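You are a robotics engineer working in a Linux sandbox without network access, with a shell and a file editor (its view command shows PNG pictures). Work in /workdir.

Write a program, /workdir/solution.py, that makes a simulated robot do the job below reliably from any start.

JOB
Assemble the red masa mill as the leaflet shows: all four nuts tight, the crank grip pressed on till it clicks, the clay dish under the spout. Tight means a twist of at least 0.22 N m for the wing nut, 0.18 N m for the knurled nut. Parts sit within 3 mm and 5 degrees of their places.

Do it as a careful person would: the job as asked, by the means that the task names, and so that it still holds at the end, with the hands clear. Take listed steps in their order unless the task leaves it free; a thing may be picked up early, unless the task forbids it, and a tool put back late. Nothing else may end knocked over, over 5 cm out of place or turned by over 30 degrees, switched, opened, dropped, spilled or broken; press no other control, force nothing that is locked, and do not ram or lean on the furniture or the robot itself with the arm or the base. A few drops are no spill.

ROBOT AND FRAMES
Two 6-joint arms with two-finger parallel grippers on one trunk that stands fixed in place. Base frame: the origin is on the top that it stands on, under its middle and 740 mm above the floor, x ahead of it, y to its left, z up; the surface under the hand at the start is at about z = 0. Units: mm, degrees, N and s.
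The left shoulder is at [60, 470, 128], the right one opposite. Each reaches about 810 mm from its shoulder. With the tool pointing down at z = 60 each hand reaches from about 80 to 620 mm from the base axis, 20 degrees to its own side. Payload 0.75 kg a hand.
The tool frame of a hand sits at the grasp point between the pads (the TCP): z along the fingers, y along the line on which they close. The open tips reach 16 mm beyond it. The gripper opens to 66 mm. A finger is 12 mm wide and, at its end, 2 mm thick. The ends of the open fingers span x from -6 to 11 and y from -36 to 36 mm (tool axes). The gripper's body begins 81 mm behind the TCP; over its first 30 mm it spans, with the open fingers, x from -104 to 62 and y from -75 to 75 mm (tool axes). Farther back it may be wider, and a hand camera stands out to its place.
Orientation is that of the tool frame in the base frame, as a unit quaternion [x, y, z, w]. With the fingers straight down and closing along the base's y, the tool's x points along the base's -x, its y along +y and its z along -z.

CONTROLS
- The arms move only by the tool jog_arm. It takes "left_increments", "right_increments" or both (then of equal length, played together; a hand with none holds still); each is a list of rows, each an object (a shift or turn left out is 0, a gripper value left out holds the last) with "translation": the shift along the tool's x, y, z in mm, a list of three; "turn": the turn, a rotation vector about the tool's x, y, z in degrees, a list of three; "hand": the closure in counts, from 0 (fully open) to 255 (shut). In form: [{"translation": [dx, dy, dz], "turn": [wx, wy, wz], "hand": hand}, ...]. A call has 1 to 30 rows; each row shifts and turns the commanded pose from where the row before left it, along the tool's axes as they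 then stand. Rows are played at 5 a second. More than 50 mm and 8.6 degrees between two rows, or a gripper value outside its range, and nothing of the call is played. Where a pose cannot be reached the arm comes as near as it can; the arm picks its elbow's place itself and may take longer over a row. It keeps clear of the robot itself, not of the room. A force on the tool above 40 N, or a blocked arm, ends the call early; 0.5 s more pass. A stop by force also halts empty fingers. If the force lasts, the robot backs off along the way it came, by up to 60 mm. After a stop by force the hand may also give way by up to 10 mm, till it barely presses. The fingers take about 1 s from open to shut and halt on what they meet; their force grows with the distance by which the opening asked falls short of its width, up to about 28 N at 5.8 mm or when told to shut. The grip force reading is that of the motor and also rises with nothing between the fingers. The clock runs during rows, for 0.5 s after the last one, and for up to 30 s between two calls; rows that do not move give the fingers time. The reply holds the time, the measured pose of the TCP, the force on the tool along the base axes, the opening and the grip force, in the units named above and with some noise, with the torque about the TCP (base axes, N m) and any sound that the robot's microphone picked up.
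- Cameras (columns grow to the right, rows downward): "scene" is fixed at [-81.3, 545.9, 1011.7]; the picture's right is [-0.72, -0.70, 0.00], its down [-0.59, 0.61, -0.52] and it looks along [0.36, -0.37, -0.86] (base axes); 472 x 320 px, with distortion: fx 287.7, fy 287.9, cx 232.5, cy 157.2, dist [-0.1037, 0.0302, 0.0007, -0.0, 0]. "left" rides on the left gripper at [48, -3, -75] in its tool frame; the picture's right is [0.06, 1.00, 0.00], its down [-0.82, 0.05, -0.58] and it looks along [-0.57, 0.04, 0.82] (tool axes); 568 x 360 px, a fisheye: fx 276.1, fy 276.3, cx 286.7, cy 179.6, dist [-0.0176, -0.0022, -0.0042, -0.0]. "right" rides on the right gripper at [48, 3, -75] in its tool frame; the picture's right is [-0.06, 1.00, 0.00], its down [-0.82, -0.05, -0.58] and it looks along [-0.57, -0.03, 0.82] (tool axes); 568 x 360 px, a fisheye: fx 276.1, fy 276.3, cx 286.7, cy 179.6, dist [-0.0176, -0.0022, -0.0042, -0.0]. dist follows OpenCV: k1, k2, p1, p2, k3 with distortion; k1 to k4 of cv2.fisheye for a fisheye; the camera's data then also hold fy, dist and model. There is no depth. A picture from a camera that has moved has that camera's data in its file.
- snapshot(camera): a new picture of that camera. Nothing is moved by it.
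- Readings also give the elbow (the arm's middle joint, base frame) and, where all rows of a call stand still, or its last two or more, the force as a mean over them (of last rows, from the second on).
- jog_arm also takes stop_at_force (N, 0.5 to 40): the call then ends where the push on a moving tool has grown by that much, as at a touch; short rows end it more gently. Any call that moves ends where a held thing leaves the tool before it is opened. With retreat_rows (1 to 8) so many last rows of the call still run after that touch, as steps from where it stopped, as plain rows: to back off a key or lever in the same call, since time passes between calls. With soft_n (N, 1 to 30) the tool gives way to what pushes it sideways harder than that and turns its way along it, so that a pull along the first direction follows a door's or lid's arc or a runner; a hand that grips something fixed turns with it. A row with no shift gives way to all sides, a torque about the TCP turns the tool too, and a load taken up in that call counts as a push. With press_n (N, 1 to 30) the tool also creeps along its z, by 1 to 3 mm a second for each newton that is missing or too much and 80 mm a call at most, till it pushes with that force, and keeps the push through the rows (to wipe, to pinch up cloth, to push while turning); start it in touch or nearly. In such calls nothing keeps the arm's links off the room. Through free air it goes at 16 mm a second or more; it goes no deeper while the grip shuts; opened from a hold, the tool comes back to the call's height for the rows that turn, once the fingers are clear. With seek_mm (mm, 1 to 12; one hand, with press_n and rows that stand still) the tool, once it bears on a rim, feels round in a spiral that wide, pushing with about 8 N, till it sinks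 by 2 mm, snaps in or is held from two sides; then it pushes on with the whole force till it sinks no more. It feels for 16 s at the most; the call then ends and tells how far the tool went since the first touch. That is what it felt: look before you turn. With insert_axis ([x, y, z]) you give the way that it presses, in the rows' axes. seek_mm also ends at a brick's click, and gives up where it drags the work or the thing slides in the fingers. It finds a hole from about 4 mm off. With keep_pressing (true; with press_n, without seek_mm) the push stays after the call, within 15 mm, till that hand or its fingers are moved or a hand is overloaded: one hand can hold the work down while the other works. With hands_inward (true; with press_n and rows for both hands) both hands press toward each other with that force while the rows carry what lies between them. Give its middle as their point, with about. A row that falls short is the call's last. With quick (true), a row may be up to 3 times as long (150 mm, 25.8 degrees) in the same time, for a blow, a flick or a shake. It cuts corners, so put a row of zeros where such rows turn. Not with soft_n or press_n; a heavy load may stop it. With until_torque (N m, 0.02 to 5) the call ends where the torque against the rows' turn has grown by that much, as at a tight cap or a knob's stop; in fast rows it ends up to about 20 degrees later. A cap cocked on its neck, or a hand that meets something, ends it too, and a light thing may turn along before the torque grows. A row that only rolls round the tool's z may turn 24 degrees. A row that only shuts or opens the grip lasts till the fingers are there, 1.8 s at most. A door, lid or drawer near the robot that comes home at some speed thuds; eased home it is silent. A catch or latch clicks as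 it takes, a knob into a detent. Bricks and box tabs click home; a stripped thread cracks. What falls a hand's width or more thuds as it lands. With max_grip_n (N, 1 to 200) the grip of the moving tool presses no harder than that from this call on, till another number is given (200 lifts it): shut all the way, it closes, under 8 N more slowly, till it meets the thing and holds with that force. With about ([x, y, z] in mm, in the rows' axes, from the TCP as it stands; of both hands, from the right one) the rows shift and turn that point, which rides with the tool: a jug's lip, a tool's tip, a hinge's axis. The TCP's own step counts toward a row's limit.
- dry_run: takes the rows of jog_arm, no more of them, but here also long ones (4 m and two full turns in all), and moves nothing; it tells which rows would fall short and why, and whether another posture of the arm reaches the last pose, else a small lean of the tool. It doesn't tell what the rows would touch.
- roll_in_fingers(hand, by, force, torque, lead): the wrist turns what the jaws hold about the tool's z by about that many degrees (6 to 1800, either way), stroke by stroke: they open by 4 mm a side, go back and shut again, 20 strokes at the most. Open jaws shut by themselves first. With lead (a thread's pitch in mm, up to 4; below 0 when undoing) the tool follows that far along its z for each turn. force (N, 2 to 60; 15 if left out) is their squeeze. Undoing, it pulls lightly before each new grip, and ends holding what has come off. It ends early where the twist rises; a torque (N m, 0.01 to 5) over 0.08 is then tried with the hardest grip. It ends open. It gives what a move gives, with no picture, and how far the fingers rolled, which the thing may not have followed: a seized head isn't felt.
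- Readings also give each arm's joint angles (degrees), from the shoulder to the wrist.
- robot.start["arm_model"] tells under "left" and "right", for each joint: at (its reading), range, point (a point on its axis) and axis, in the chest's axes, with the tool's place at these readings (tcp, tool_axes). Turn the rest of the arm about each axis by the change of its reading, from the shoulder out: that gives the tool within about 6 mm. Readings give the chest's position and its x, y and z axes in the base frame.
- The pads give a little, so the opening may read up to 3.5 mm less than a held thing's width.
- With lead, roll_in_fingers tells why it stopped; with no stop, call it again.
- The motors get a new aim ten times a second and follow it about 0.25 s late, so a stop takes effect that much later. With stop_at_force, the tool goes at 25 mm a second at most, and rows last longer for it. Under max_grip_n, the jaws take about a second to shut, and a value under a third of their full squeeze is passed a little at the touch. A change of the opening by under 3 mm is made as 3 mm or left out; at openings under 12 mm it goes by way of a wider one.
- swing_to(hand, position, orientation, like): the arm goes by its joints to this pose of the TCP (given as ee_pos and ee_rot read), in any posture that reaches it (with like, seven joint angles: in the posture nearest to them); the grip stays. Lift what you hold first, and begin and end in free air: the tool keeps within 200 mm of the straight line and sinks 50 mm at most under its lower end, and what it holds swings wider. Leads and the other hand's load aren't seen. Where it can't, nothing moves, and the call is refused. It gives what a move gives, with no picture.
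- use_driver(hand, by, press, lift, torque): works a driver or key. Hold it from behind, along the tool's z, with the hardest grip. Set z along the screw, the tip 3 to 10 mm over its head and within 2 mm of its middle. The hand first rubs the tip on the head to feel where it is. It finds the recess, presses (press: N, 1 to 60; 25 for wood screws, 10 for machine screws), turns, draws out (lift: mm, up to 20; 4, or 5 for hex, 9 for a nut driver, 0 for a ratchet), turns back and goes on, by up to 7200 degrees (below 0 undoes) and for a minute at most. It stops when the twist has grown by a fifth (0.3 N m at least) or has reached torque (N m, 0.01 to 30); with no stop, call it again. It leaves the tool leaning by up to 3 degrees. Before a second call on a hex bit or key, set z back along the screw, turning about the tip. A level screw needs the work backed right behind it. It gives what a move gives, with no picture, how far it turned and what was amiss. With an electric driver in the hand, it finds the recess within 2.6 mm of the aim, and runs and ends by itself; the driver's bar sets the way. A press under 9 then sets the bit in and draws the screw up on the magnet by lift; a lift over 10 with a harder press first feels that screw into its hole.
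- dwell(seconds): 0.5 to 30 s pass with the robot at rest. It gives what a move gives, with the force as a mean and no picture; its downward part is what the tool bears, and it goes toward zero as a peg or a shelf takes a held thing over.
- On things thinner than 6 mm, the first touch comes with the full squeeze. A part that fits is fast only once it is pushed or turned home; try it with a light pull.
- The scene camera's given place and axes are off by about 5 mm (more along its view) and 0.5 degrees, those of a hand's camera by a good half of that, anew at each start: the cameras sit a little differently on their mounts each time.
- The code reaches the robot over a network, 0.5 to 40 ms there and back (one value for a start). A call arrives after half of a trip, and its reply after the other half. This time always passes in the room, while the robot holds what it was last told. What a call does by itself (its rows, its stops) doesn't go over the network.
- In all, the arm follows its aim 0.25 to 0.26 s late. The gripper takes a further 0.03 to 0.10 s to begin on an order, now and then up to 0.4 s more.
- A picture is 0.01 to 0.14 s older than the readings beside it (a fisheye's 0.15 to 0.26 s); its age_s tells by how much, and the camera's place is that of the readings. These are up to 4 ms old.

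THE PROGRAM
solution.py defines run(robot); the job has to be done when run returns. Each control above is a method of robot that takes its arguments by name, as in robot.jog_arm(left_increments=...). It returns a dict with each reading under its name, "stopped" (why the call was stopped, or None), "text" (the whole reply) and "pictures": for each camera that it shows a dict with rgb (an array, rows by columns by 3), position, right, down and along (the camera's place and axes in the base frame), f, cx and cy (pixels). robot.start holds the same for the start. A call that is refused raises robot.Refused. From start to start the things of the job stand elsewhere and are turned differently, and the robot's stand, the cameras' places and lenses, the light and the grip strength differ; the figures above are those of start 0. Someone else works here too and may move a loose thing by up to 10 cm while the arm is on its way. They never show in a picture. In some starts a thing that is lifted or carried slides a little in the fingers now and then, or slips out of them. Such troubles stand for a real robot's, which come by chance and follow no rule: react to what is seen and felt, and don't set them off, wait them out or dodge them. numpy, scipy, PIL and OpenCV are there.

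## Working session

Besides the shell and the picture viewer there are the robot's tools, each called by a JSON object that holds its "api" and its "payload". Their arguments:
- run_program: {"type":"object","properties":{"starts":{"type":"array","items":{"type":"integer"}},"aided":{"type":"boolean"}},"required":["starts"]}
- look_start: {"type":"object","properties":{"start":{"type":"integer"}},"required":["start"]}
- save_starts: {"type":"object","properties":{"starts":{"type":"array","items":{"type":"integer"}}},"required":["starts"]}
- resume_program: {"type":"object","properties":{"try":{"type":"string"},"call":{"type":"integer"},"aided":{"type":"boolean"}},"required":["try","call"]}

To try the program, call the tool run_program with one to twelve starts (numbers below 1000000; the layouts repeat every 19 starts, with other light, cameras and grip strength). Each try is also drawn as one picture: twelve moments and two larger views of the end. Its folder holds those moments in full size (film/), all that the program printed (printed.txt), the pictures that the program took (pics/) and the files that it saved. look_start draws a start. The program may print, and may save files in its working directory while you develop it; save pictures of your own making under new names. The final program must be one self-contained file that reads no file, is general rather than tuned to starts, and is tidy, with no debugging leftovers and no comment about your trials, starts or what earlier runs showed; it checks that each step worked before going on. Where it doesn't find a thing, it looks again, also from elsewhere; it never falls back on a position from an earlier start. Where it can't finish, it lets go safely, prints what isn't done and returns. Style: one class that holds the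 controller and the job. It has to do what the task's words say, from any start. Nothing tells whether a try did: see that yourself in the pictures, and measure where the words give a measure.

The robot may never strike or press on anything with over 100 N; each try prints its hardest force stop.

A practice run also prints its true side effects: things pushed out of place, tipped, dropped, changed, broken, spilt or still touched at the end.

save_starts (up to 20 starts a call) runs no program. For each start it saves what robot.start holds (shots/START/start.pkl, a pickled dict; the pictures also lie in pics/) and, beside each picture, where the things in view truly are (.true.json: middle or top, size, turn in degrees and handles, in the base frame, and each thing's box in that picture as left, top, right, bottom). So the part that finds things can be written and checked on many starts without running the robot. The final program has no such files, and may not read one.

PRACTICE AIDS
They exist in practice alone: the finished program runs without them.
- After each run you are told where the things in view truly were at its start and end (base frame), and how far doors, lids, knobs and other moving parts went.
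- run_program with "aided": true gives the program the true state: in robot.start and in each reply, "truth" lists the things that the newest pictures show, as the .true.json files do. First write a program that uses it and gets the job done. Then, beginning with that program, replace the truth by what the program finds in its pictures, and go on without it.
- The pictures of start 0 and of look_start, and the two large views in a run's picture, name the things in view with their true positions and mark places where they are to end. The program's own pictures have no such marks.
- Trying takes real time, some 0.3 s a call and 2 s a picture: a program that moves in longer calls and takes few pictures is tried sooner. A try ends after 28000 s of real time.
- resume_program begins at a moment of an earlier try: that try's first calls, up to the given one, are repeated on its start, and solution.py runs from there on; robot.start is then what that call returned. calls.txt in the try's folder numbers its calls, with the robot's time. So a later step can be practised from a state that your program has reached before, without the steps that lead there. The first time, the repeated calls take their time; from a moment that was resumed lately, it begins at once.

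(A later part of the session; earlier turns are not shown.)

```bash
cd /workdir; cat src/e_parts.py src/f_plan.py
```

```text
# ----------------------------------------------------------------------------------------------
# The mill and its parts. Each has its origin in the middle of its underside, with z up.
# ----------------------------------------------------------------------------------------------

STUDS = [86.3 * direction(angle) for angle in (0, 120, 240)]
ROUND = range(0, 360, 15)
SQUARE = (0, 90, 180, 270)
CRANK_PLACE = upright(0, 0, 204.7, -90)     # in the leaflet the crank points to the right, along the bridge
PEG = np.array([110.5, 0, 21])              # the middle of the crank's peg

# Redness, blueness and lightness beside the table's, and how widely each may differ.
BRASS = (0.37, -0.5, -0.35), (0.15, 0.25, 0.6)
WOOD = (0.31, -0.16, -0.04), (0.12, 0.15, 0.3)
GREY = (0.13, 0.07, 0), (0.07, 0.09, 0.4)
BLACK = (0.1, 0.14, -0.95), (0.08, 0.1, 0.35)
BROWN = (0.57, -0.2, -0.25), (0.2, 0.17, 0.4)
RED = (0.9, 0, -0.65), (0.3, 0.15, 0.4)
TELLING = ('dish', 'gasket', 'bridge', 'bronze bush', 'nylon bush', 'block', 'upper plate', 'hopper', 'grinding plate', 'wiper',
           'crank', 'crank grip', 'knurled nut', 'worm', 'wing nut')


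def mill_shape():
    shape = Shape().turned([(11, 47), (11, 61), (59.8, 61), (59.8, 89.8), (70, 89.8), (70, 92.8), (75, 92.8), (74, 89.8),
                            (74, 50), (40, 50), (40, 8.2)], rings=(1, 3, 6, 8), flanks=(7,))
    for stud in STUDS:
        shape.turned([(0, 116), (2.8, 116), (2.8, 89.1)], stud[:2], rings=(1,))
        shape.turned([(0, 89.1), (13.2, 89.1), (13.2, 75), (0, 75)], stud[:2], rings=(1,))
    for side in (1, -1):
        shape.turned([(0, 198.7), (4, 198.7), (4, 180.7), (7.3, 180.7), (7.3, 23), (13, 23), (13, 8.2)], (0, side * 108.3),
                     rings=(1, 3), flanks=(1, 3))
        shape.box((-11.9, side * 121.7, 0), (11.9, side * 142.1, 6.1))
    return shape.box((-51.4, -121.7, 0), (51.4, 121.7, 8.2)).box((-103, -30, 50), (-66, 30, 74), edges='')


def block_shape():
    return Shape().box((-69, -34.8, 0), (30, 34.8, 27)).box((-53.6, -24.4, 27), (-43.4, 24.4, 36.5))


def bush_shape(flange, body, length):
    profile = [(6.2, 0), (body, 0), (body, length), (flange, length), (flange, length + 10), (7.5, length + 10),
               (6.2, length + 8.7), (6.2, 0)]
    return Shape().turned(profile, rings=(1, 3, 4, 6), flanks=(1, 3))


def spindle_shape():
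    shape = Shape().turned([(0, 182), (2.9, 182), (2.9, 166.4)], rings=(1,))
    shape.turned([(0, 153.2), (6, 153.2), (6, 90)], rings=(1,)).turned([(0, 0), (6, 0), (6, 20)], rings=(1,))
    shape.box((-7, -7, 20), (7, 7, 87.5), edges='z').square(14, 87.5)
    return shape.box((-4.1, -4.1, 153.2), (4.1, 4.1, 166.4), edges='z').square(8.2, 166.4)


def wiper_shape():
    shape = Shape().turned([(0, 9), (16.2, 9), (16.2, 18), (0, 18)]).square(14.4, 18)
    for angle in SQUARE:
        shape.box((16.5, -1.7, 0), (56, 1.7, 18), upright(0, 0, 0, angle))
    return shape


def plate_shape():
    return Shape().turned([(0, 0), (50, 0), (50, 10), (14.8, 10), (14.8, 24), (0, 24)], rings=(1, 2, 4)).square(14.4, 24)


def worm_shape():
    shape = Shape().turned([(0, 0), (12.4, 0), (12.4, 34), (0, 34)], rings=(2,), flanks=()).square(14.2, 34)
    return shape.turned([(12.4, 1), (16.5, 2), (16.5, 28), (12.4, 30)], rings=(), flanks=())


def upper_shape():
    shape = Shape().turned([(20.7, 0), (73.5, 0), (73.5, 10), (26.5, 10), (26.5, 30), (20.7, 30), (20.7, 0)],
                           rings=(1, 2, 4, 5), flanks=(3,))
    for stud in STUDS:
        shape.turned([(3.6, 0), (11.6, 0), (11.6, 10), (3.6, 10), (3.6, 0)], stud[:2], rings=(2, 3), flanks=())
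    return shape


def wing_nut_shape():
    shape = Shape().turned([(3.1, 0), (6.8, 0), (6.8, 10.3), (3.1, 10.3), (3.1, 0)], rings=(1, 2, 3), flanks=(1,))
    wing = np.array([(6.8, 0, 2.8), (11.8, 0, 5.8), (16.3, 0, 11.3), (16.3, 0, 16.6), (14.5, 0, 18.4), (8.9, 0, 18.4),
                     (6.8, 0, 10.3)])
    for end in (1, -1):
        faces = [wing * (end, 1, 1) + (0, side, 0) for side in (1.8, -1.8)]
        shape.path(*faces[0]).path(*faces[1]).path(faces[0][3], faces[1][3]).solid(np.vstack(faces))
    return shape


def bridge_shape():
    shape = Shape().turned([(10.3, 0), (18.5, 0), (18.5, 14), (11.3, 14), (10.3, 13), (10.3, 0)], rings=(1, 2, 4), flanks=(1,))
    for end in (1, -1):
        shape.turned([(4.3, 0), (11.9, 0), (11.9, 14), (5.3, 14), (4.3, 13), (4.3, 0)], (end * 108, 0), (1, 2, 4), (1,))
        shape.box((end * 15, -9, 1), (end * 100, 9, 12.5), edges='x')
    return shape


def crank_shape():
    shape = Shape().turned([(0, 0), (14, 0), (14, 14), (0, 14)]).square(8.6, 14).box((12, -6.6, 0), (100, 6.6, 8.2), edges='x')
    return shape.turned([(0, 0), (12.4, 0), (12.4, 8.9), (3.6, 8.9), (3.6, 29.5), (0, 29.5)], (110.5, 0), rings=(1, 2, 4))


def ring_shape(inner, outer, height):
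    return Shape().turned([(inner, 0), (outer, 0), (outer, height), (inner, height), (inner, 0)], rings=(1, 2, 3), flanks=())


def hopper_shape():
    return Shape().turned([(27, 0), (30, 0), (30, 20), (63, 70), (60.5, 70), (27, 20), (27, 0)], rings=(1, 3, 4, 5), flanks=(1, 2))


def knurled_nut_shape():
    return Shape().turned([(0, 0), (13.7, 0), (13.7, 13), (8, 16), (0, 17)], rings=(1, 2), flanks=(1,))


def grip_shape():
    return Shape().turned([(0, 0), (11.6, 0), (11.7, 23), (13.9, 33.3), (9, 42), (0, 42)], rings=(1, 3, 4), flanks=(1, 2, 3))


def dish_shape():
    return Shape().turned([(0, 0), (34, 0), (46, 10), (55, 39), (52, 39), (43, 12), (32, 4), (0, 4)], rings=(2, 3, 4), flanks=(2,))


Grip = collections.namedtuple('Grip', 'cost tool width')


def holds(width, point, leans, azimuths=(0,), spins=ROUND, slant=0, cost=0):
    """Grips whose fingertips reach down to a point, with a cost that grows along the list of leans."""
    grips = []
    for (rank, lean), azimuth, spin in itertools.product(enumerate(leans), azimuths, spins):
        pinch = pose(point + UP * (4 * np.cos(lean * DEG) + 5 * abs(np.sin(lean * DEG))), tool_axes(azimuth, lean))
        tipped = pose(point, rotation((slant * DEG, 0, 0))) @ pose(np.negative(point))
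        grips.append(Grip(cost + rank / 2, upright(0, 0, 0, spin) @ tipped @ pinch @ inverse(PINCH), width))
    return grips


@dataclasses.dataclass(eq=False, repr=False)
class Thing:
    """A part: its looks, how it is held and fitted, and its place in the base frame or in a hand."""

    name: str
    shape: Shape
    colour: tuple
    period: float = 0           # the turn after which it looks the same; 0 if it is round
    grips: list = ()
    onto: str = 'mill'          # what it is fitted to
    seat: np.ndarray = None     # its place on that
    turns: tuple = ROUND        # the turns at which it fits its seat
    gates: tuple = ()           # heights over the seat at which it enters a narrow fit
    perch: float = 0            # the height over the seat at which it rests before it is screwed or pressed home
    drop: float = 0             # how far above the seat the fingers may have to let go
    rest: float = 0             # its height as it lies ready
    stand: tuple = None         # what it lies ready on, and where on that
    place: np.ndarray = None
    holder: Arm = None
    way: 'Way' = None           # how it is being brought to its seat
    turn: float = 0
    seated: bool = False

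    def __post_init__(self):
        self.fine, self.coarse = self.shape.cloud(3), self.shape.cloud(8)
        self.size = np.linalg.norm(self.coarse, axis=1).max()

    def where(self):
        return self.place if self.holder is None else self.holder.tool() @ self.place


def make_things():
    """The mill, the block that the spindle stands in, and the parts in the order of the leaflet."""
    any_lean, steep = (0, 10, -10, 20, -20, 30, 40, 45), (-45, -40, 45, 50, -50, 40, 35, 55, 30, 20)
    wing_nut_grips = [grip for spin in (0, 15, -15, 30, -30, 45, -45)
                      for grip in holds(13, (0, 0, 3), any_lean, (0, 180), (spin,), cost=(spin / 25) ** 2)]
    crank_grips = [grip for x in (26, 50, 80) for grip in holds(13, (x, 0, 3), any_lean, (0, 180), (0,), cost=x / 13 - 2)]
    return [
        Thing('mill', mill_shape(), RED, 360),
        Thing('block', block_shape(), WOOD, 360),
        Thing('bronze bush', bush_shape(15.7, 10.6, 12), BRASS, 0, holds(31, (0, 0, 15), any_lean),
              'mill', upright(0, 0, 49), gates=(12,)),
        Thing('spindle', spindle_shape(), GREY, 90, holds(13, (0, 0, 72), (55, 50, 60, 65), spins=SQUARE),
              'mill', upright(0, 0, 49, 28), SQUARE, (21.5,), stand=('block', upright(0, 0, 7))),
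        Thing('wiper', wiper_shape(), GREY, 90, holds(31, (0, 0, 9), steep, (45,), SQUARE),
              'spindle', upright(0, 0, 14), SQUARE, (139, 74), drop=50),
        Thing('grinding plate', plate_shape(), GREY, 90, holds(29, (0, 0, 13), steep),
              'spindle', upright(0, 0, 32), SQUARE, (121, 56), drop=40),
        Thing('worm', worm_shape(), GREY, 90, holds(32, (0, 0, 17), steep),
              'spindle', upright(0, 0, 56), SQUARE, (97, 32), drop=20),
        Thing('gasket', ring_shape(59.8, 69.5, 4), BROWN, 0, holds(9, (0, 64.6, -1), any_lean, (0, 180)),
              'mill', upright(0, 0, 90), drop=10, rest=14),
        Thing('upper plate', upper_shape(), GREY, 120, holds(53, (0, 0, 14), steep),
              'mill', upright(0, 0, 94), (0, 120, 240), (45, 22)),
        *(Thing('wing nut', wing_nut_shape(), BRASS, 180, wing_nut_grips,
                'mill', pose(stud + UP * 104), gates=(12,), perch=6) for stud in STUDS),
        Thing('hopper', hopper_shape(), GREY, 0, holds(2, (0, 52.8, 56.7), (0, 10, -10), (0, 180), slant=-33.5),
              'mill', upright(0, 0, 104), gates=(20,)),
        Thing('bridge', bridge_shape(), RED, 180, holds(36, (0, 0, 4), any_lean, spins=(0, 180))
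              + holds(36, (0, 0, 4), any_lean, spins=(-30, 30, 150, 210), cost=2),
              'mill', upright(0, 0, 180.2, 90), (0, 180), (18,)),
        Thing('nylon bush', bush_shape(14.7, 9.6, 14), BLACK, 0, holds(29, (0, 0, 17), any_lean),
              'spindle', upright(0, 0, 131.2), gates=(34.7, 21.3, 14)),
        Thing('crank', crank_shape(), GREY, 360, crank_grips + holds(7, (110.5, 0, 12), any_lean, range(0, 360, 30), (0,), cost=6),
              'spindle', upright(0, 0, 155.7), SQUARE, (26.3, 10.7)),
        Thing('washer', ring_shape(3.4, 11.9, 3), GREY, 0, holds(23, (0, 0, -2), any_lean),
              'spindle', upright(0, 0, 169.7), gates=(12.3,), drop=8, stand=('block', upright(-48.5, 0, 37))),
        Thing('knurled nut', knurled_nut_shape(), BLACK, 0, holds(27, (0, 0, 4), any_lean),
              'spindle', upright(0, 0, 172.7), gates=(9.3,), perch=5),
        Thing('crank grip', grip_shape(), BROWN, 0, holds(24, (0, 0, 16), any_lean),
              'crank', upright(110.5, 0, 8.9), gates=(20.6,)),
        Thing('dish', dish_shape(), BROWN, 0, holds(3, (0, 49.3, 25), (0, 10, 20, -10), (0, 180), slant=-17),
              'mill', upright(-120, 0, 0)),
    ]


# ----------------------------------------------------------------------------------------------
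# Searching: several views put together into a plan of the table, in which the parts are sought.
# ----------------------------------------------------------------------------------------------

class Plan:
    """Edges and colours of a patch of the table as seen from above, level by level."""

    CELL = 1.5

    def __init__(self, views, low, high):
        self.views, self.layers = views, {}
        self.knots = np.dstack(np.meshgrid(*(np.arange(a, b, 8 * self.CELL) for a, b in zip(low, high)), indexing='ij'))
        self.places = cv2.resize(self.knots, None, fx=8, fy=8)
        self.free, self.tints = np.ones(self.places.shape[:2], np.float32), []
        for view in views:
            red, green, blue = np.moveaxis(np.log(view.image() + 10), 2, 0)
            around = cv2.medianBlur(view.rgb[..., 1].astype(np.uint8), 61)
            tint = np.dstack([red - green, blue - green, green - np.log(around + np.float32(10))])
            table = tint[(view.open > 0) & (red - green < -0.06) & (blue < green)]
            self.tints.append(np.float16(tint - np.median(table, axis=0) if len(table) > 3000 else tint))

    def layer(self, height):
        """Five channels: the edges' strength by their doubled angle, redness, blueness and lightness."""
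        if height not in self.layers:
            total, weights = np.zeros(self.places.shape[:2] + (5,), np.float32), np.full(self.places.shape[:2], 0.1, np.float32)
            for view, tint in zip(self.views, self.tints):
                points = carry(inverse(view.eye()), np.insert(self.knots, 2, height, axis=2))
                near = (300 / np.linalg.norm(points, axis=2)) ** 4 * view.shows(points)
                if near.max() > 0.2:
                    box = tuple(slice(i.min(), i.max() + 1) for i in np.nonzero(near > 0.2))
                    pixels, near = (cv2.resize(a[box].astype(np.float32), None, fx=8, fy=8) for a in (view.project(points), near))
                    box = tuple(slice(8 * part.start, 8 * part.stop) for part in box)
                    weight = near * cv2.erode(view.at(view.open, pixels, cv2.INTER_NEAREST), None)
                    colours = view.at(np.float32(tint), pixels)
                    edges = doubled_edges(*(cv2.Scharr(colours, -1, *way) / 32 for way in ((0, 1), (1, 0))))
                    total[box] += np.dstack([edges, colours]) * weight[..., None]
                    weights[box] += weight
            self.layers[height] = np.float16(cv2.split(cv2.GaussianBlur(total / weights[..., None], (0, 0), 0.6)))
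        return self.layers[height]

    def strike(self, points):
        """Leaves out the cells under these points, which belong to something known."""
        cells = np.round((points[:, :2] - self.places[8, 8]) / self.CELL).astype(int) + 8
        taken = np.zeros_like(self.free)
        taken[tuple(cells[((cells >= 0) & (cells < taken.shape)).all(1)].T)] = 1
        self.free *= 1 - cv2.dilate(taken, np.ones((5, 5)))

    def add(self, score, image, point, factor):
        """Adds to each cell's score what the image holds at a point's distance from it."""
        i, j = np.round(point[:2] / self.CELL).astype(int)
        rows, columns = score.shape
        to = score[max(-i, 0):rows - max(i, 0), max(-j, 0):columns - max(j, 0)]
        cv2.scaleAdd(image[max(i, 0):rows - max(-i, 0), max(j, 0):columns - max(-j, 0)], factor, to, to)

    def candidates(self, thing, count):
        """The places where the plan looks most like the thing, each with its score."""
        eye, draw = UP * 1e4, np.random.default_rng(0)
        edges, tangents = thing.shape.outline(eye, self.CELL)
        level = draw.permutation(np.nonzero((abs(tangents[:, 2]) < 0.3) & ~thing.shape.hides(edges, eye))[0])[:60]
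        face = draw.permutation(thing.fine[~thing.shape.hides(thing.fine, eye, 0.1)])[:30]
        *heights, middle = 5 * np.round((np.r_[edges[level, 2], face[:, 2].mean()] + thing.rest) / 5)
        layers = {height: [channel * self.free for channel in self.layer(height)[:2]] for height in set(heights)}
        unlike = sum(((tint - mean) / width) ** 2 for tint, mean, width in zip(np.float32(self.layer(middle)[2:]), *thing.colour))
        likeness = np.exp(-unlike / 2) * self.free
        best, yaws = np.full((2, *likeness.shape), -1.0)
        for yaw in np.arange(0, thing.period or 1, 3 * self.CELL / thing.size / DEG):
            turn, score = upright(0, 0, 0, yaw), np.zeros_like(likeness)
            for point in carry(turn, face):
                self.add(score, likeness, point, 1 / len(face))
            for point, (x, y, _), height in zip(carry(turn, edges[level]), carry(turn, tangents[level]), heights):
                self.add(score, layers[height][0], point, (y * y - x * x) / len(level))
                self.add(score, layers[height][1], point, -2 * x * y / len(level))
            yaws[score > best] = yaw
            best = np.maximum(best, score)
        found = []
        for _ in range(count):
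            cell = np.unravel_index(best.argmax(), best.shape)
            found.append((best[cell], upright(*self.places[cell], thing.rest, yaws[cell])))
            best[np.linalg.norm(self.places - self.places[cell], axis=2) < 20] = -1
        return found
```

```bash
cd /workdir; sed -n 1,420p src/g_job.py
```

```text
# ----------------------------------------------------------------------------------------------
# The controller and the job.
# ----------------------------------------------------------------------------------------------

ROOMY = 16.0      # mm kept clear around a hand that travels
TALLEST = 200.0   # nothing on the table is higher; the hands stay above it till they have seen the table
FAR = 40.0        # gaps wider than this count alike
LEAFLET = loft((0, 535, 760, 125, 600), (275, 670, 700, 125, 600))    # the corner that the leaflet leans in
TABLE = (40, -420), (700, 660)     # the part of the table that the hands can reach
ON_TABLE = spread(3, 3, 1.5, 0.4, 0.4, 4)   # the doubt about a part that was just found,
IN_HAND = spread(1.5, 1.5, 1.5, 2, 2, 3)    # about one that was just taken,
SEATED = spread(0.5, 0.5, 0.7, 0.3, 0.3, 2)   # and about one that was just fitted


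class Trouble(Exception):
    """A step did not go as it should."""


@dataclasses.dataclass
class Way:
    """How an arm takes a thing from its start to its seat or, if not final, to a better spot on the table."""

    cost: float
    arm: Arm = None
    grip: Grip = None
    start: np.ndarray = None
    goal: np.ndarray = None
    approach: np.ndarray = None     # where it comes from, as a shift from the goal
    drop: float = 0                 # how far over the goal it is let go
    final: bool = True

    def __lt__(self, other):
        return self.cost < other.cost


def span(a, b):
    """Roughly how far a hand's parts move between two poses."""
    return max(np.linalg.norm(a[:3, 3] - b[:3, 3]), 4.5 * np.linalg.norm(rotation_vector(inverse(a) @ b)) / DEG)


def closure(width):
    return int(round(255 * (1 - np.clip(width / OPEN, 0, 1))))


class MillAssembler:
    def __init__(self, robot):
        self.robot, self.reply = robot, robot.start
        self.left, self.right = self.arms = [Arm(side, robot.start) for side in ('left', 'right')]
        self.things = make_things()
        self.named = {thing.name: thing for thing in self.things}
        self.mill = self.named['mill']
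        self.belief = Belief([(arm, name) for arm in self.arms for name in ('offsets', 'mount', 'bias')]
                             + [(thing, 'place') for thing in self.things])
        self.floor, self.heard = TALLEST, ''
        self.fixtures = Shape().turned([(45, 0), (45, 700)], (-10, 0)).solid(LEAFLET).cloud(12)

    def other(self, arm):
        return self.right if arm is self.left else self.left

    # Moving ------------------------------------------------------------------------------------

    def order(self, control, **arguments):
        self.reply = getattr(self.robot, control)(**arguments)
        self.heard += str(self.reply.get('heard', ''))
        for arm in self.arms:
            arm.read(self.reply)
        return self.reply

    def take_over(self, arm, aim=None):
        """Sets the arm's command, by default to where the arm stands, so that later rows start from a known pose."""
        aim = arm.joints + arm.lags(arm.joints)[0] if aim is None else aim
        tool = arm.forward(aim)
        self.order('swing_to', hand=arm.side, position=tool[:3, 3].tolist(),
                   orientation=Rotation.from_matrix(tool[:3, :3]).as_quat().tolist(), like=np.insert(aim, 2, 0).tolist())
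        arm.aim = aim

    @staticmethod
    def rows(arm, aims):
        """The rows that lead the command through these joint aims."""
        rows, tools = [], [arm.forward(aim) for aim in [arm.aim, *aims]]
        for a, b in zip(tools, tools[1:]):
            count = int(span(a, b) // 38) + 1
            for i in range(count):
                step = to_twist(inverse(between(a, b, i / count)) @ between(a, b, (i + 1) / count))
                rows.append({'translation': step[:3].tolist(), 'turn': (step[3:] / DEG).tolist()})
        return rows

    def play(self, arm, aims, width=None, rest=0, **options):
        rows = self.rows(arm, aims) + [{'translation': [0, 0, 0]} for _ in range(rest)]
        if width is not None:
            rows[0]['hand'] = closure(width)
        arm.aim = aims[-1] if len(aims) else arm.aim
        for first in range(0, len(rows), 30):
            reply = self.order('jog_arm', **{arm.side + '_increments': rows[first:first + 30]}, **options)
            if reply['stopped'] or 'out of reach' in reply['text']:
                self.take_over(arm)
                raise Trouble(f"the {arm.side} arm stopped: {reply['stopped'] or 'out of reach'}")

    def glide(self, arm, way, pace, rest=0, lead=None):
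        """Follows joint waypoints at a pace in mm a row, leading each joint by its friction and sag.

        With a lead the tool is taken to be in touch, so that falling short teaches nothing about the sag."""
        way = np.array([arm.joints, *way])
        tools = [arm.forward(joints) for joints in way]
        lengths = np.array([span(a, b) + 1e-3 for a, b in zip(tools, tools[1:])])
        middles = np.cumsum(lengths) - lengths / 2
        limits = np.r_[np.broadcast_to(pace, len(lengths)), 5, 5]
        paces = np.sqrt((limits ** 2 + 16 * abs(middles[:, None] - np.r_[middles, 0, lengths.sum()])).min(1))
        clock = np.r_[0, np.cumsum(lengths / paces)]
        times = np.linspace(0, clock[-1], int(np.ceil(clock[-1])) + 1)
        samples = np.transpose([np.interp(times, clock, column) for column in way.T])
        extra = np.zeros(6) if lead is None else lead
        sag, play = arm.lags(arm.joints)
        side, aims = np.clip((arm.aim - arm.joints - sag) / play, -1, 1), []
        for before, joints in zip(samples, samples[1:]):
            side, (sag, play) = np.clip(side + (joints - before) / 0.06, -1, 1), arm.lags(joints)
            aims.append(joints + sag + side * play + extra)
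        self.play(arm, aims, rest=rest)
        if lead is None:
            arm.sag = arm.sag + 0.25 * np.clip(way[-1] - arm.joints, -1, 1) * (abs(side) == 1)

    @staticmethod
    def line(arm, start, end):
        """Joint waypoints along a straight line; None where some of it is out of reach."""
        count = int(span(start, end) // 8) + 1
        way = [arm.joints_for(between(start, end, (i + 1) / count), 0) for i in range(count)]
        return None if any(joints is None for joints in way) else way

    def slide(self, arm, tool, pace=10, **options):
        way = self.line(arm, arm.tool(), tool)
        if way is None:
            raise Trouble(f'the {arm.side} arm cannot reach along its way')
        self.glide(arm, way, pace, **options)

    def set_fingers(self, arm, width):
        self.play(arm, [], width, rest=1)

    # Keeping clear -----------------------------------------------------------------------------

    def obstacles(self, arm, without=(), more=()):
        clouds = [carry(thing.where(), thing.fine) for thing in self.things
                  if thing.place is not None and thing.holder is not arm and thing not in without]
        clouds += [] if self.other(arm) in without else [self.other(arm).cloud(self.other(arm).joints)]
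        return cKDTree(np.vstack([*clouds, *more, self.fixtures]), balanced_tree=False, compact_nodes=False)

    @staticmethod
    def gap(obstacles, points, limit=FAR):
        return min(obstacles.query(points, distance_upper_bound=limit)[0].min(), limit)

    def hand_gap(self, arm, obstacles, joints, width, step=4, limit=FAR):
        """The room around the hand and arm. Fingertips need less of it than the rest."""
        cloud = hand_cloud(round(width), step)
        points = carry(arm.tool(joints), cloud)
        gaps = np.minimum(obstacles.query(points, distance_upper_bound=limit)[0], points[:, 2] - self.floor)
        gaps += np.clip(cloud[:, 2] / 2, 0, 6) * (gaps > 1.8)
        return min(gaps.min(), limit, self.gap(obstacles, arm.links(joints)[:24], limit + 35) - 35)

    def load_gap(self, arm, obstacles, joints):
        if arm.load is None:
            return FAR
        points = carry(arm.tool(joints) @ arm.load.place, arm.load.coarse)
        return min(self.gap(obstacles, points), points[:, 2].min())

    def gaps(self, arm, obstacles, joints, width):
        return np.array([self.hand_gap(arm, obstacles, joints, width, limit=ROOMY + 3), self.load_gap(arm, obstacles, joints)])

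    def leg(self, arm, obstacles, joints, width, way):
        """Waypoints along a straight line, each with its room, until there is enough room or the line is blocked."""
        start, widest, steps = arm.tool(joints), self.gaps(arm, obstacles, joints, width), []
        for distance in range(6, 260, 6):
            joints = arm.joints_for(shifted(start, way * distance), 0)
            if joints is None:
                break
            gaps = self.gaps(arm, obstacles, joints, width)
            if (gaps < np.where(widest > 4, 2.2, 0)).any():
                break
            steps.append((joints, gaps.min()))
            widest[0] = max(widest[0], gaps[0] - 1)
            if gaps.min() >= ROOMY:
                break
        return steps

    def way_out(self, arm, obstacles, joints, width):
        """Waypoints from a tight place to where there is room to travel; None if there is no such way."""
        first, start = self.gaps(arm, obstacles, joints, width), arm.tool(joints)
        if first.min() >= ROOMY:
            return []
        back, home = -start[:3, 2], unit((arm.shoulder - start[:3, 3]) * (1, 1, 0))
        corners = [[]] if first.min() > 6 else []
        for way in [UP] if first[1] < 6 else [UP, back] if arm.load else [back, UP]:
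            steps = self.leg(arm, obstacles, joints, width, way)
            if steps and steps[-1][1] >= ROOMY:
                return [step[0] for step in steps]
            corners = [steps[:end] for end in range(len(steps), 0, -3) if steps[end - 1][1] > 6][:3] + corners
        for steps, way in itertools.product(corners, (UP + home, home, *(UP / 2 + direction(heading(home) + turn) for turn in (70, -70)))):
            steps = steps + self.leg(arm, obstacles, steps[-1][0] if steps else joints, width, unit(way))
            if steps and steps[-1][1] >= ROOMY:
                return [step[0] for step in steps]
        return None

    def crossing(self, arm, obstacles, start, end, width):
        """Waypoints and their room on the straight way between two postures; None if it is not clear."""
        count = int(max(span(arm.forward(start), arm.forward(end)), 6 * abs(end - start).max()) // 15) + 1
        way, gaps = np.linspace(start, end, count + 1)[1:], []
        for joints in way:
            gaps.append(min(self.hand_gap(arm, obstacles, joints, width, 8), self.load_gap(arm, obstacles, joints)))
            if gaps[-1] < ROOMY - 3 or joints[4] < 8:
                return None
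        return list(zip(way, gaps))

    def route(self, arm, obstacles, start, end, width):
        """A clear way between two roomy postures: straight, else over raised or drawn-in ones."""
        def detour(joints, up, inward):
            wrist = arm.links(joints)[0] - arm.shoulder
            moved = wrist + UP * up - inward * unit(wrist * (1, 1, 0))
            return arm.joints_for(shifted(arm.tool(joints), moved * min(1, 580 / np.linalg.norm(moved)) - wrist))

        middle = (start + end) / 2
        shifts = [(up, inward) for up in (0, 40, 80, 140, 210, 280) for inward in (0, 70, 150)][1:]
        options = [[]] + [[detour(joints, *shift)] for shift in shifts for joints in (middle, start, end)]
        options += [[detour(start, *a), detour(end, *b)] for a in shifts[2::2] for b in shifts[2::2]]
        options = [[start, *vias, end] for vias in options if all(via is not None for via in vias)]
        crossing = functools.lru_cache(None)(lambda a, b: self.crossing(arm, obstacles, np.array(a), np.array(b), width))
        for stops in sorted(options, key=lambda stops: (abs(np.diff(stops, axis=0)) * (3, 3, 2, 1, 1, 1)).max(1).sum()):
            legs = list(zip(map(tuple, stops), map(tuple, stops[1:])))
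            if all(crossing(*leg) for leg in legs):
                return [point for leg in legs for point in crossing(*leg)]
        return None

    def leave(self, arm):
        """Takes a hand out of a tight place."""
        out = self.way_out(arm, self.obstacles(arm), arm.joints, arm.width)
        if out is None:
            raise Trouble(f'the {arm.side} hand finds no way out')
        if out:
            self.glide(arm, out, 12)

    def travel(self, arm, tool, width=None, rest=1):
        """Takes the tool to a pose anywhere, clear of everything that is known."""
        if width is not None and abs(width - arm.width) > 3:
            self.leave(arm)
            self.set_fingers(arm, width)
        obstacles, goal = self.obstacles(arm), arm.joints_for(tool, 0)
        if goal is None or self.hand_gap(arm, obstacles, goal, arm.width) < 1.5:
            raise Trouble(f'the {arm.side} arm cannot reach its goal')
        out, back = (self.way_out(arm, obstacles, joints, arm.width) for joints in (arm.joints, goal))
        middle = None
        if out is not None and back is not None:
            middle = self.route(arm, obstacles, ([arm.joints] + out)[-1], ([goal] + back)[-1], arm.width)
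        if middle is None:
            raise Trouble(f'the {arm.side} arm finds no clear way')
        way = out + [joints for joints, _ in middle] + ([goal] + back)[-2::-1]
        self.glide(arm, way, [12] * len(out) + [np.clip(gap, 12, 34) for _, gap in middle] + [12] * len(back), rest)
        arm.bias = np.eye(4)
        self.belief.reset((arm, 'bias'), spread(0.6, 0.6, 0.6, 0.15, 0.15, 0.15))

    # Seeing ------------------------------------------------------------------------------------

    def snapshot(self, arm):
        """A picture with the arm, joints and opening that it was taken with."""
        picture = self.robot.snapshot(camera=arm.side)['pictures'][arm.side]
        arm.joints = arm.matched(arm.joints, 0.5, camera_pose(picture) @ inverse(arm.given_mount), 0.02)
        return picture, arm, arm.joints, arm.width

    @staticmethod
    def view(snapshot):
        picture, arm, joints, width = snapshot
        view = View(picture, arm, joints)
        for polygon in finger_covers(width):
            view.cover(carry(inverse(arm.mount), polygon))
        return view

    @staticmethod
    def arm_terms(arm, joints, frame, sign):
        """How the arm's errors move its tool, as a twist in this frame."""
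        return [((arm, 'offsets'), sign * adjoint(inverse(frame)) @ arm.twists(joints + arm.offsets)),
                ((arm, 'bias'), sign * adjoint(inverse(frame) @ arm.tool(joints)))]

    def dependence(self, view, thing):
        """How all the unknowns move a thing as this view shows it."""
        arm, place = view.arm, thing.where()
        terms = [((thing, 'place'), np.eye(6)), ((arm, 'mount'), -adjoint(inverse(place) @ view.eye()))]
        terms += self.arm_terms(arm, view.joints, place, -1)
        if thing.holder:
            terms += self.arm_terms(thing.holder, thing.holder.joints, place, 1)
        return self.belief.dependence(terms)

    def hiders(self, view, thing):
        """The shapes, in the camera's frame, that may stand before a thing."""
        eye, into, other = view.eye()[:3, 3], inverse(view.eye()), self.other(view.arm)
        way = thing.where()[:3, 3] - eye
        hiders = [(hand_shape(round(other.width)), into @ other.tool())]
        for near in self.things:
            if near is not thing and near.place is not None:
                off = near.where()[:3, 3] - eye
                if np.linalg.norm(off - way * np.clip(off @ way / (way @ way), 0, 1)) < near.size + thing.size:
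                    hiders.append((near.shape, into @ near.where()))
        return hiders

    def locate(self, view, thing, least=0.35):
        """Looks for a thing where it is believed to be, and improves all beliefs if it is seen there."""
        expected, dependence = inverse(view.eye()) @ thing.where(), self.dependence(view, thing)
        fit = view.fit(thing.shape, expected, self.belief.doubt(dependence), self.hiders(view, thing))
        if fit is None or fit.support < least or self.belief.surprise(dependence, *fit.evidence(expected)) > 5:
            return None
        self.belief.update(dependence, *fit.evidence(expected))
        return fit

    def look(self, arms, things):
        """Takes a picture with each hand and returns the things that were seen."""
        views = [self.view(self.snapshot(arm)) for arm in arms]
        return {thing for thing in things for view in views if self.locate(view, thing)}

    def believe(self, thing, place, doubt, holder=None):
        if thing.holder:
            thing.holder.load = None
        thing.place, thing.holder = place, holder
        if holder:
            holder.load = thing
        self.belief.reset((thing, 'place'), doubt)

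    @staticmethod
    def viewpoint(arm, target, distance, azimuth, lean, roll=0):
        """The tool pose whose camera has the target at this distance, ahead of the fingertips."""
        sight = unit((-0.3, 0, 0.95))
        axes = tool_axes(azimuth, lean) @ rotation(sight * roll * DEG)
        return pose(target - axes @ (arm.mount[:3, 3] + sight * distance), axes)

    def bearing(self, arm, point):
        return heading(point - arm.shoulder)

    def park(self, arm):
        home = pose(arm.shoulder * (1, 1, 0) + 260 * direction(-15 * np.sign(arm.shoulder[1])) + UP * 290,
                    tool_axes(-15 * np.sign(arm.shoulder[1]), 20))
        if span(arm.tool(), home) > 30:
            self.travel(arm, home, rest=0)

    # Searching ---------------------------------------------------------------------------------

    @staticmethod
    def nearest(views, point, count):
        """The views that show a point from closest by."""
        showing = [view for view in views if view.shows(carry(inverse(view.eye()), [point]))[0]]
        return sorted(showing, key=lambda view: np.linalg.norm(view.eye()[:3, 3] - point))[:count]

    def support(self, views, thing):
        """How well the nearest views bear out that a thing is about where it is believed to be."""
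        doubt = spread(1.5, 1.5, 0.3, 0.1, 0.1, 2)
        fits = [view.fit(thing.shape, inverse(view.eye()) @ thing.place, doubt, self.hiders(view, thing), 2)
                for view in self.nearest(views, thing.place[:3, 3] + UP * 15, 3)]
        return np.mean([fit.support for fit in fits if fit] or [0])

    def put(self, thing, place):
        """Takes a thing to stand here, with whatever still rides on it, and returns them all."""
        self.believe(thing, place, ON_TABLE)
        riders = [rider for rider in self.things if rider.stand and rider.stand[0] == thing.name]
        for rider in riders:
            self.believe(rider, None if place is None else place @ rider.stand[1], ON_TABLE)
        return [thing] + riders

    def search(self, snapshots, things, low, high):
        """Seeks things on a patch of the table, the most telling first, and returns those not found."""
        views = [self.view(snapshot) for snapshot in snapshots]
        for view, thing in itertools.product(views, self.things):
            if thing is self.mill or thing.seated:
                view.blot(carry(inverse(view.eye()) @ thing.place, thing.fine))
        plan = Plan(views, low, high)
        plan.free[(plan.places > LEAFLET[0, :2] + (10, 0)).all(2)] = 0
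        for thing in things:
            self.put(thing, None)
        for thing in self.things:
            if thing.place is not None and not thing.holder:
                points = carry(thing.place, thing.fine)
                plan.strike(points[points[:, 2] < 45])
        for thing in sorted(things, key=lambda thing: TELLING.index(thing.name)):
            rated = [(score + np.mean([self.support(views, each) for each in self.put(thing, place)]), place)
                     for score, place in plan.candidates(thing, 4)]
            rating, place = max(rated, key=lambda entry: entry[0])
            for each in self.put(thing, place if rating > 1.05 else None):
                if each.place is not None:
                    for view in self.nearest(views, place[:3, 3] + UP * 15, 3):
                        self.locate(view, each)
                    plan.strike(carry(each.place, each.fine))
        return [thing for thing in things if thing.place is None]

    # Calibrating -------------------------------------------------------------------------------

    def learn_mount(self, snapshot):
        """The fingers show in their own camera's picture and tell how it sits on the hand."""
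        picture, arm, joints, width = snapshot
        dependence, expected = self.belief.dependence([((arm, 'mount'), -adjoint(arm.mount))]), inverse(arm.mount)
        fit = View(picture, arm, joints).fit(finger_edges(width), expected, self.belief.doubt(dependence))
        if fit and fit.support > 0.6:
            self.belief.update(dependence, *fit.evidence(expected))

    def doubt_arms(self, share):
        for arm in self.arms:
            self.belief.reset((arm, 'offsets'), np.diag(share * np.array([1.3, 0.5, 0.5, 3, 3, 3])) ** 2)
            self.belief.reset((arm, 'mount'), share ** 2 * spread(2.5, 2.5, 4, 0.3, 0.3, 0.3))

    def learn_from_mill(self, snapshot):
        arm = snapshot[1]
        self.belief.reset((arm, 'bias'), spread(0.3, 0.3, 0.3, 0.08, 0.08, 0.08))
        fit = self.locate(self.view(snapshot), self.mill, 0.45)
        arm.bias = np.eye(4)
        return fit

    def photograph(self, arm, target, distance, turn=0, leans=(-10, 5, 20, 35), roll=0):
        """A snapshot of the target from the nearest viewpoint like this that has room; None if none has."""
        obstacles = self.obstacles(arm)
        for farther, lean in itertools.product((0, 30, 60, 100, 140), leans):
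            tool = self.viewpoint(arm, target, distance + farther, self.bearing(arm, target) + turn, lean, roll)
            joints = arm.joints_for(tool, 6)
            if joints is not None and self.hand_gap(arm, obstacles, joints, arm.width, 8) > ROOMY + 4:
                self.travel(arm, tool, rest=2)
                return self.snapshot(arm)
        return None
```

```bash
cd /workdir; sed -n 420,760p src/g_job.py
```

```text
    def survey(self):
        """Pictures of the whole table, from above."""
        targets = {self.right: [(220, -60), (370, -90), (540, -160), (350, -290), (190, -270)],
                   self.left: [(440, 520), (260, 470), (440, 300), (250, 260), (230, 70), (380, 110)]}
        snapshots = []
        for arm in (self.right, self.left):
            self.park(self.other(arm))
            snapshots += [self.photograph(arm, np.array([*target, 0.0]), 310) for target in targets[arm]]
        return [snapshot for snapshot in snapshots if snapshot]

    def find_mill(self, snapshots):
        """The mill is the largest red patch."""
        patches = []
        for snapshot in snapshots:
            red, green, blue = np.moveaxis(cv2.blur(np.asarray(snapshot[0]['rgb'], np.float32), (3, 3)) + 8, 2, 0)
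            mask = (red > 1.4 * green) & (red > 1.3 * blue) & (green < 1.3 * blue)
            _, _, stats, middles = cv2.connectedComponentsWithStats(mask.astype(np.uint8))
            patches += [(area, middle, snapshot) for area, middle in zip(stats[1:, 4], middles[1:])]
        for _, middle, snapshot in sorted(patches, key=lambda patch: -patch[0])[:4]:
            view, fits = self.view(snapshot), []
            spot = view.spot(middle, 65)
            for yaw in (0, 12, -12):
                self.believe(self.mill, upright(*spot[:2], 0, yaw), spread(15, 15, 0.01, 0.01, 0.01, 4))
                doubt = self.belief.doubt(self.dependence(view, self.mill))
                fit = view.fit(self.mill.shape, inverse(view.eye()) @ self.mill.place, doubt, keep=10)
                fits += [fit] if fit else []
            best = max(fits, key=lambda fit: fit.support, default=None)
            if best and best.support > 0.45:
                place = view.eye() @ best.place
                self.believe(self.mill, upright(*place[:2, 3], 0, yaw_of(place)), spread(20, 20, 0.01, 0.01, 0.01, 4))
                self.belief.update(self.dependence(view, self.mill), *best.evidence(inverse(view.eye()) @ self.mill.place))
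                return
        raise Trouble('the mill is not in sight')

    def calibrate(self, snapshots):
        """Finds each arm's joint and camera errors from pictures of the mill, which is bolted down."""
        looks = {self.left: [(260, 35, 25, 40), (260, -20, 30, -45), (250, 10, 0, 85), (250, 10, 5, -80), (280, 15, 42, 0),
                             (230, 20, 0, 0)],
                 self.right: [(340, 0, 35, 0), (320, -25, 40, 35), (320, 20, 40, -40), (330, 0, 35, 80), (330, 0, 35, -80),
                              (400, -5, 45, 0)]}
        for arm in self.arms:
            self.park(self.other(arm))
            for distance, turn, lean, roll in looks[arm]:
                snapshot = self.photograph(arm, carry(self.mill.place, (0, 0, 80)), distance, turn, (lean, lean + 8), roll)
                if snapshot:
                    snapshots.append(snapshot)
                    self.learn_from_mill(snapshot)
        for share in (0.5, 0.3):
            self.doubt_arms(share)
            self.belief.reset((self.mill, 'place'), spread(3, 3, 0.01, 0.01, 0.01, 0.5))
            for arm in self.arms:
                for snapshot in [snapshot for snapshot in snapshots if snapshot[1] is arm][:3]:
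                    self.learn_mount(snapshot)
            seen = [snapshot[1] for snapshot in snapshots if self.learn_from_mill(snapshot)]
        if min(seen.count(arm) for arm in self.arms) < 4:
            raise Trouble('the mill does not show clearly enough')
        self.doubt_arms(0)
        self.belief.reset((self.mill, 'place'), np.zeros((6, 6)))

    def get_ready(self):
        for arm in self.arms:
            self.take_over(arm)
        self.doubt_arms(1)
        snapshots = self.survey()
        for arm in self.arms:
            self.learn_mount(next(snapshot for snapshot in snapshots if snapshot[1] is arm))
        self.find_mill(snapshots)
        self.calibrate(snapshots)
        self.search(snapshots, [thing for thing in self.things if thing.name in TELLING], *TABLE)
        self.floor = 0

    # Choosing grips ----------------------------------------------------------------------------

    def strain(self, arm, obstacles, tool, width):
        """What speaks against a tool pose: little room and awkward joints. Infinite where it cannot be."""
        joints = arm.joints_for(tool, 4)
        gap = 0 if joints is None else self.hand_gap(arm, obstacles, joints, width, 3, 12)
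        if gap < 2.5:
            return np.inf
        return 250 / gap ** 2 - 1.7 + (joints[3] / 70) ** 2 + (joints[5] / 130) ** 4 + (37 / joints[2]) ** 4 + (22 / joints[4]) ** 4

    def approach(self, obstacles, thing, place, final):
        """The shift that frees a thing from a place: up, over all that is beside it and through it, or out from under the spout."""
        if final and thing.name == 'dish':
            return self.mill.place[:3, :3] @ (-62, 0, ROOMY + 3)
        points = np.vstack([carry(place, thing.fine), place[:3, 3]])
        beside = cKDTree(points[:, :2]).query(obstacles.data[:, :2], distance_upper_bound=12)[0] < 12
        return UP * (max(obstacles.data[beside & (obstacles.data[:, 2] < 260), 2].max(initial=0) - place[2, 3], 0) + ROOMY)

    def landing(self, arm, obstacles, tool, width, approach, drop):
        """The strain of setting a thing down, and how far above its goal it has to be let go."""
        if arm.joints_for(shifted(tool, approach)) is None:
            return np.inf, 0
        worst, best = 0, (np.inf, 0)
        for distance in np.r_[np.arange(0, drop + 1, 4), np.arange(drop + 6, np.linalg.norm(approach), 8)][::-1]:
            worst = max(worst, self.strain(arm, obstacles, shifted(tool, distance * unit(approach)), width + 7))
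            if worst == np.inf:
                break
            best = min(best, (worst + distance / 4, distance)) if distance <= drop else best
        return best

    def choose(self, arm, thing, start, goals, final=True):
        """The best way for an arm to take a thing from its start to one of the goals."""
        obstacles, best, landings = self.obstacles(arm, [thing, self.other(arm)]), Way(np.inf), {}
        approach = self.approach(obstacles, thing, goals[0], final)
        takes = [(grip.cost + self.strain(arm, obstacles, start @ grip.tool, grip.width + 12), grip) for grip in thing.grips]
        for cost, grip in sorted(takes, key=lambda take: take[0]):
            if cost >= best.cost:
                break
            if self.way_out(arm, obstacles, arm.joints_for(start @ grip.tool), grip.width + 12) is None:
                continue
            for goal in goals:
                key = np.round(goal @ grip.tool + 1e-4, 2).tobytes()
                if key not in landings:
                    landings[key] = self.landing(arm, obstacles, goal @ grip.tool, grip.width, approach, thing.drop * final)
                if cost + landings[key][0] < best.cost:
                    best = Way(cost + landings[key][0], arm, grip, start, goal, approach, landings[key][1], final)
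        return best

    def seat_of(self, thing, height=0):
        """Where a part belongs, or a place straight over that."""
        return self.named[thing.onto].place @ thing.seat @ upright(0, 0, height, thing.turn)

    @staticmethod
    def lying(thing):
        """Where a thing lies, taken as level on its support; a round one as not turned."""
        return upright(*thing.place[:2, 3], thing.stand[1][2, 3] if thing.stand else thing.rest, yaw_of(thing.place) * bool(thing.period))

    def restaging(self, arm, thing, goals):
        """The best way for an arm to put a thing on a free spot from which the left hand can take it to its seat."""
        obstacles, start, spots, best = self.obstacles(arm, [thing, self.other(arm)]), self.lying(thing), [], Way(np.inf)
        takes = [grip for grip in thing.grips if self.strain(arm, obstacles, start @ grip.tool, grip.width + 12) < 30]
        for x, y, yaw in itertools.product(range(200, 330, 20), range(-160, 340, 20), range(0, thing.period or 1, 30)):
            spot = upright(x, y, 0, yaw)
            room = self.gap(obstacles, carry(spot, thing.coarse), 50) if takes else 0
            if room > 12:
                costs = [next((grip.cost for grip in grips if hand.joints_for(spot @ grip.tool, 5) is not None), np.inf)
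                         for hand, grips in ((arm, takes if thing.period else thing.grips), (self.left, thing.grips))]
                spots.append((sum(costs) - room / 10 + np.hypot(x - 250, y) / 100, spot))
        for _, spot in sorted(spots, key=lambda spot: spot[0])[:60:3]:
            onward = self.choose(self.left, thing, spot, goals)
            if onward.cost < best.cost:
                way = self.choose(arm, thing, start, [spun(spot, turn) for turn in ((0,) if thing.period else ROUND)], False)
                best = min(best, dataclasses.replace(way, cost=way.cost + onward.cost + 3))
                if best.cost < 12 + onward.drop / 4:
                    break
        return best

    def plan(self, thing):
        """The best way to bring a part to its seat: by either hand, or by way of a better spot on the table."""
        thing.turn = 0
        goals, best = [spun(self.seat_of(thing), turn) for turn in thing.turns], Way(np.inf)
        if thing.name == 'crank':
            goals = [min(goals, key=lambda goal: abs(yaw_of(inverse(self.mill.place @ CRANK_PLACE) @ goal)))]
        for arm, handicap in zip(self.arms, (0, 3)):
            if best.cost > 8 + best.drop / 4:
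                way = self.choose(arm, thing, self.lying(thing), goals)
                best = min(best, dataclasses.replace(way, cost=way.cost + handicap))
        for arm in self.arms:
            if best.final and best.cost > 12 + best.drop / 4 and thing.name != 'spindle':
                best = min(best, self.restaging(arm, thing, goals))
        if best.arm is None:
            raise Trouble(f'no hand can bring the {thing.name} to its place')
        thing.turn = yaw_of(inverse(self.seat_of(thing)) @ best.goal) * best.final
        return best

    # Taking ------------------------------------------------------------------------------------

    def steer(self, arm, point, target, within, tries=6):
        """Corrects with few joints until this point of the tool is close to a target."""
        for _ in range(tries):
            at = carry(arm.tool(), point)
            if np.linalg.norm((target - at) * (1, 1, 0.5)) < within:
                break
            turns = np.linalg.pinv(arm.levers(arm.joints, at).T * (1, 1, 0.3, 0, 1, 0)) @ (target - at)
            self.glide(arm, [arm.joints + turns * (1, 1, 0.3, 0, 1, 0)], 3, rest=1)

    def settle(self, arm, tool, point, within=0.5, tries=6):
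        """Moves to a pose, with most care for this point of the tool."""
        if span(arm.tool(), tool) > 3:
            self.slide(arm, tool, 6, rest=1)
        self.steer(arm, point, carry(tool, point), within, tries)

    def orient(self, view, thing):
        """Turns the belief about a thing to where its straight edges match the picture best."""
        place, scores = inverse(view.eye()) @ thing.where(), {}
        for turn in np.arange(-thing.period / 2, thing.period / 2, 3):
            points, tangents = view.visible(thing.shape, spun(place, turn))
            if len(points) >= 12:
                scores[turn] = view.refine(points, tangents, spun(place, turn), spun(place, turn), spread(*[0.3] * 6), (3, 2.5)).support
        thing.place = spun(thing.place, max(scores, key=scores.get, default=0))

    def sight(self, arm, thing):
        """A close look at a thing on the table; True if it is about where it was believed to be."""
        view = self.view(self.snapshot(arm))
        self.believe(thing, thing.place if thing.period else upright(*thing.place[:3, 3]), ON_TABLE)
        if not self.locate(view, thing):
            return False
        if thing.name in ('grinding plate', 'worm'):
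            self.orient(view, thing)
            self.believe(thing, thing.place, ON_TABLE)
            self.locate(view, thing)
        return True

    def hover(self, arm, tool, width):
        """A pose on the way in to a tool pose, from which the camera sees what the fingers will meet."""
        obstacles = self.obstacles(arm)
        out = self.way_out(arm, obstacles, arm.joints_for(tool, 0), width)
        if not out:
            raise Trouble(f'the {arm.side} hand finds no way in')
        last = arm.tool(out[-1])
        farther = shifted(tool, 42 * unit(last[:3, 3] - tool[:3, 3]))
        joints = arm.joints_for(farther)
        return farther if len(out) < 7 and joints is not None and self.hand_gap(arm, obstacles, joints, width) > ROOMY else last

    def close_in(self, arm, tool, width):
        """From the hover over a thing: goes in and shuts the fingers on it."""
        self.settle(arm, shifted(tool, 14 * unit(arm.tool()[:3, 3] - tool[:3, 3])), PINCH[:3, 3], 1.5)
        self.settle(arm, tool, PINCH[:3, 3], 0.9, 14)
        self.set_fingers(arm, 0)
        if not -5 < arm.width - width < 4 or arm.width < 0.5:
            raise Trouble(f'the {arm.side} fingers closed to {arm.width} mm, not to {width} mm')

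    def grasp(self, thing, way):
        """Takes hold of a thing, lifts it a little and looks how it is held."""
        arm, tool = way.arm, upright(*thing.place[:3, 3], yaw_of(thing.place) * bool(thing.period)) @ way.grip.tool
        self.close_in(arm, tool, way.grip.width)
        off = inverse(arm.tool()) @ tool
        self.believe(thing, pose(off[:3, 3] * (1, 0, 1), off[:3, :3]) @ inverse(way.grip.tool), IN_HAND, arm)
        thing.stand, thing.rest = None, 0
        self.slide(arm, raised(arm.tool(), 24), 6, rest=2)
        if not self.look([arm], [thing]):
            raise Trouble(f'the {thing.name} does not show in the hand')

    def let_go(self, arm, thing, place, doubt):
        self.set_fingers(arm, min(arm.width + 8, OPEN))
        self.believe(thing, place, doubt)

    def set_down(self, arm, thing, spot):
        self.travel(arm, raised(spot, 24) @ inverse(thing.place))
        self.look([arm], [thing])
        self.slide(arm, raised(spot, -1) @ inverse(thing.place), 5, rest=1, lead=np.zeros(6))
        self.let_go(arm, thing, spot, ON_TABLE)
        self.leave(arm)

    def find(self, arm, thing):
        """Looks again for a thing that is not where it was: first around there, then all over the table."""
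        sought = self.named[thing.stand[0]] if thing.stand else thing
        if thing.place is not None:
            spot = thing.where()[:3, 3] * (1, 1, 0)
            snapshots = [self.photograph(arm, spot, 290, turn) for turn in (-20, 20)]
            if not self.search([snapshot for snapshot in snapshots if snapshot], [sought], spot[:2] - 180, spot[:2] + 180):
                return
        if self.search(self.survey(), [sought], *TABLE):
            raise Trouble(f'the {thing.name} is nowhere to be seen')

    def fetch(self, thing):
        """Gets a part into the hand that will fit it."""
        for _ in range(8):
            if thing.holder:
                if thing.way.final:
                    return thing.holder
                self.set_down(thing.holder, thing, thing.way.goal)
            if thing.place is None:
                self.find(self.left, thing)
            way = thing.way = self.plan(thing)
            self.park(self.other(way.arm))
            width = way.grip.width + 12
            self.travel(way.arm, self.hover(way.arm, way.start @ way.grip.tool, width), width, rest=2)
            if not self.sight(way.arm, thing):
                self.find(way.arm, thing)
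            elif span(way.start, self.lying(thing)) < 35:
                self.grasp(thing, way)
        raise Trouble(f'the {thing.name} does not stay where it is seen')

    # Fitting -----------------------------------------------------------------------------------

    def offset(self, thing):
        """A part's place as seen from its seat."""
        return inverse(self.seat_of(thing)) @ thing.where()

    def watch(self, arm, thing):
        """Sends the free hand to where its camera sees a held part from the side as it goes to its seat."""
        holder, lookouts = thing.holder, []
        places = [self.seat_of(thing, height) for height in (0, *thing.gates)]
        tools = [place @ inverse(thing.place) for place in places]
        postures = [holder.joints_for(tool, 0) for tool in tools]
        obstacles = self.obstacles(arm, more=[holder.cloud(joints) for joints in postures if joints is not None])
        target = np.mean([carry(place, thing.coarse.mean(0)) for place in places], axis=0)
        target = (target + carry(self.mill.place, (0, 0, 150))) / 2
        for distance, turn, lean in itertools.product((230, 260, 290, 340, 400), (0, 20, -20, 40, -40), (45, 35, 25)):
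            tool = self.viewpoint(arm, target, distance, self.bearing(arm, target) + turn, lean)
            joints = arm.joints_for(tool, 6)
            if joints is not None and self.hand_gap(arm, obstacles, joints, OPEN, 8) > ROOMY + 8:
                eye = carry(inverse(tools[-1]) @ tool, arm.mount[:3, 3])
                hidden = hand_shape(round(holder.width)).hides(carry(thing.place, thing.coarse), eye).mean()
                lookouts.append((4 * hidden + distance / 100 + abs(turn) / 50 - lean / 40, tool))
        if not lookouts:
            raise Trouble(f'the {arm.side} hand has no room to watch from')
        self.travel(arm, min(lookouts, key=lambda lookout: lookout[0])[1], OPEN)

    def check_hold(self, arm, thing):
        """Looks with both hands at the mill and at the held part, which may have shifted in the fingers."""
        views = [self.view(self.snapshot(each)) for each in (arm, self.other(arm))]
        self.belief.loosen((arm, 'bias'), spread(0.3, 0.3, 0.3, 0.05, 0.05, 0.05))
        if thing.onto != 'mill':
            self.belief.loosen((self.named[thing.onto], 'place'), spread(0.1, 0.1, 0.1, 0.15, 0.15, 1))
        for known, view in itertools.product(dict.fromkeys([self.mill, self.named[thing.onto]]), views):
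            self.locate(view, known)
        for shift in (0.3, 3):
            self.belief.loosen((thing, 'place'), shift ** 2 * spread(1, 1, 1, 1.7, 1.7, 1.7))
            if any([self.locate(view, thing) for view in views]):
                return
        raise Trouble(f'the {thing.name} does not show in the hand')

    def hold_over(self, arm, thing, height, within=0.5, aside=(0, 0)):
        self.settle(arm, self.seat_of(thing, height) @ upright(*aside) @ inverse(thing.place), thing.place[:3, 3], within)

    def lower(self, arm, thing, height, pace=4, aside=(0, 0)):
        """Lowers a held part towards a height over its seat, and returns the height that it gets to."""
        self.slide(arm, self.seat_of(thing, height) @ upright(*aside) @ inverse(thing.place), pace, rest=1, lead=np.zeros(6))
        return self.offset(thing)[2, 3]

    def descend(self, arm, thing, height):
        """Lowers a held part in stages, and stops where it is held up; returns the height that it gets to."""
        now = self.offset(thing)[2, 3]
        for stage in np.linspace(now, height, int(abs(now - height) // 14) + 2)[1:]:
            now = self.lower(arm, thing, stage, 6)
            if now > stage + 4:
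                return self.lower(arm, thing, now - 1)
        return now

    def enter(self, arm, thing, gate):
        """Feels a held part into a narrow fit, trying farther and farther from where the cameras put it."""
        for attempt in range(20):
            aside = 0.8 * np.sqrt(attempt) * direction(137.5 * attempt)[:2]
            if attempt % 4 == 0:
                self.hold_over(arm, thing, gate + 5, 1.0)
                self.check_hold(arm, thing)
            self.hold_over(arm, thing, gate + 4, aside=aside)
```

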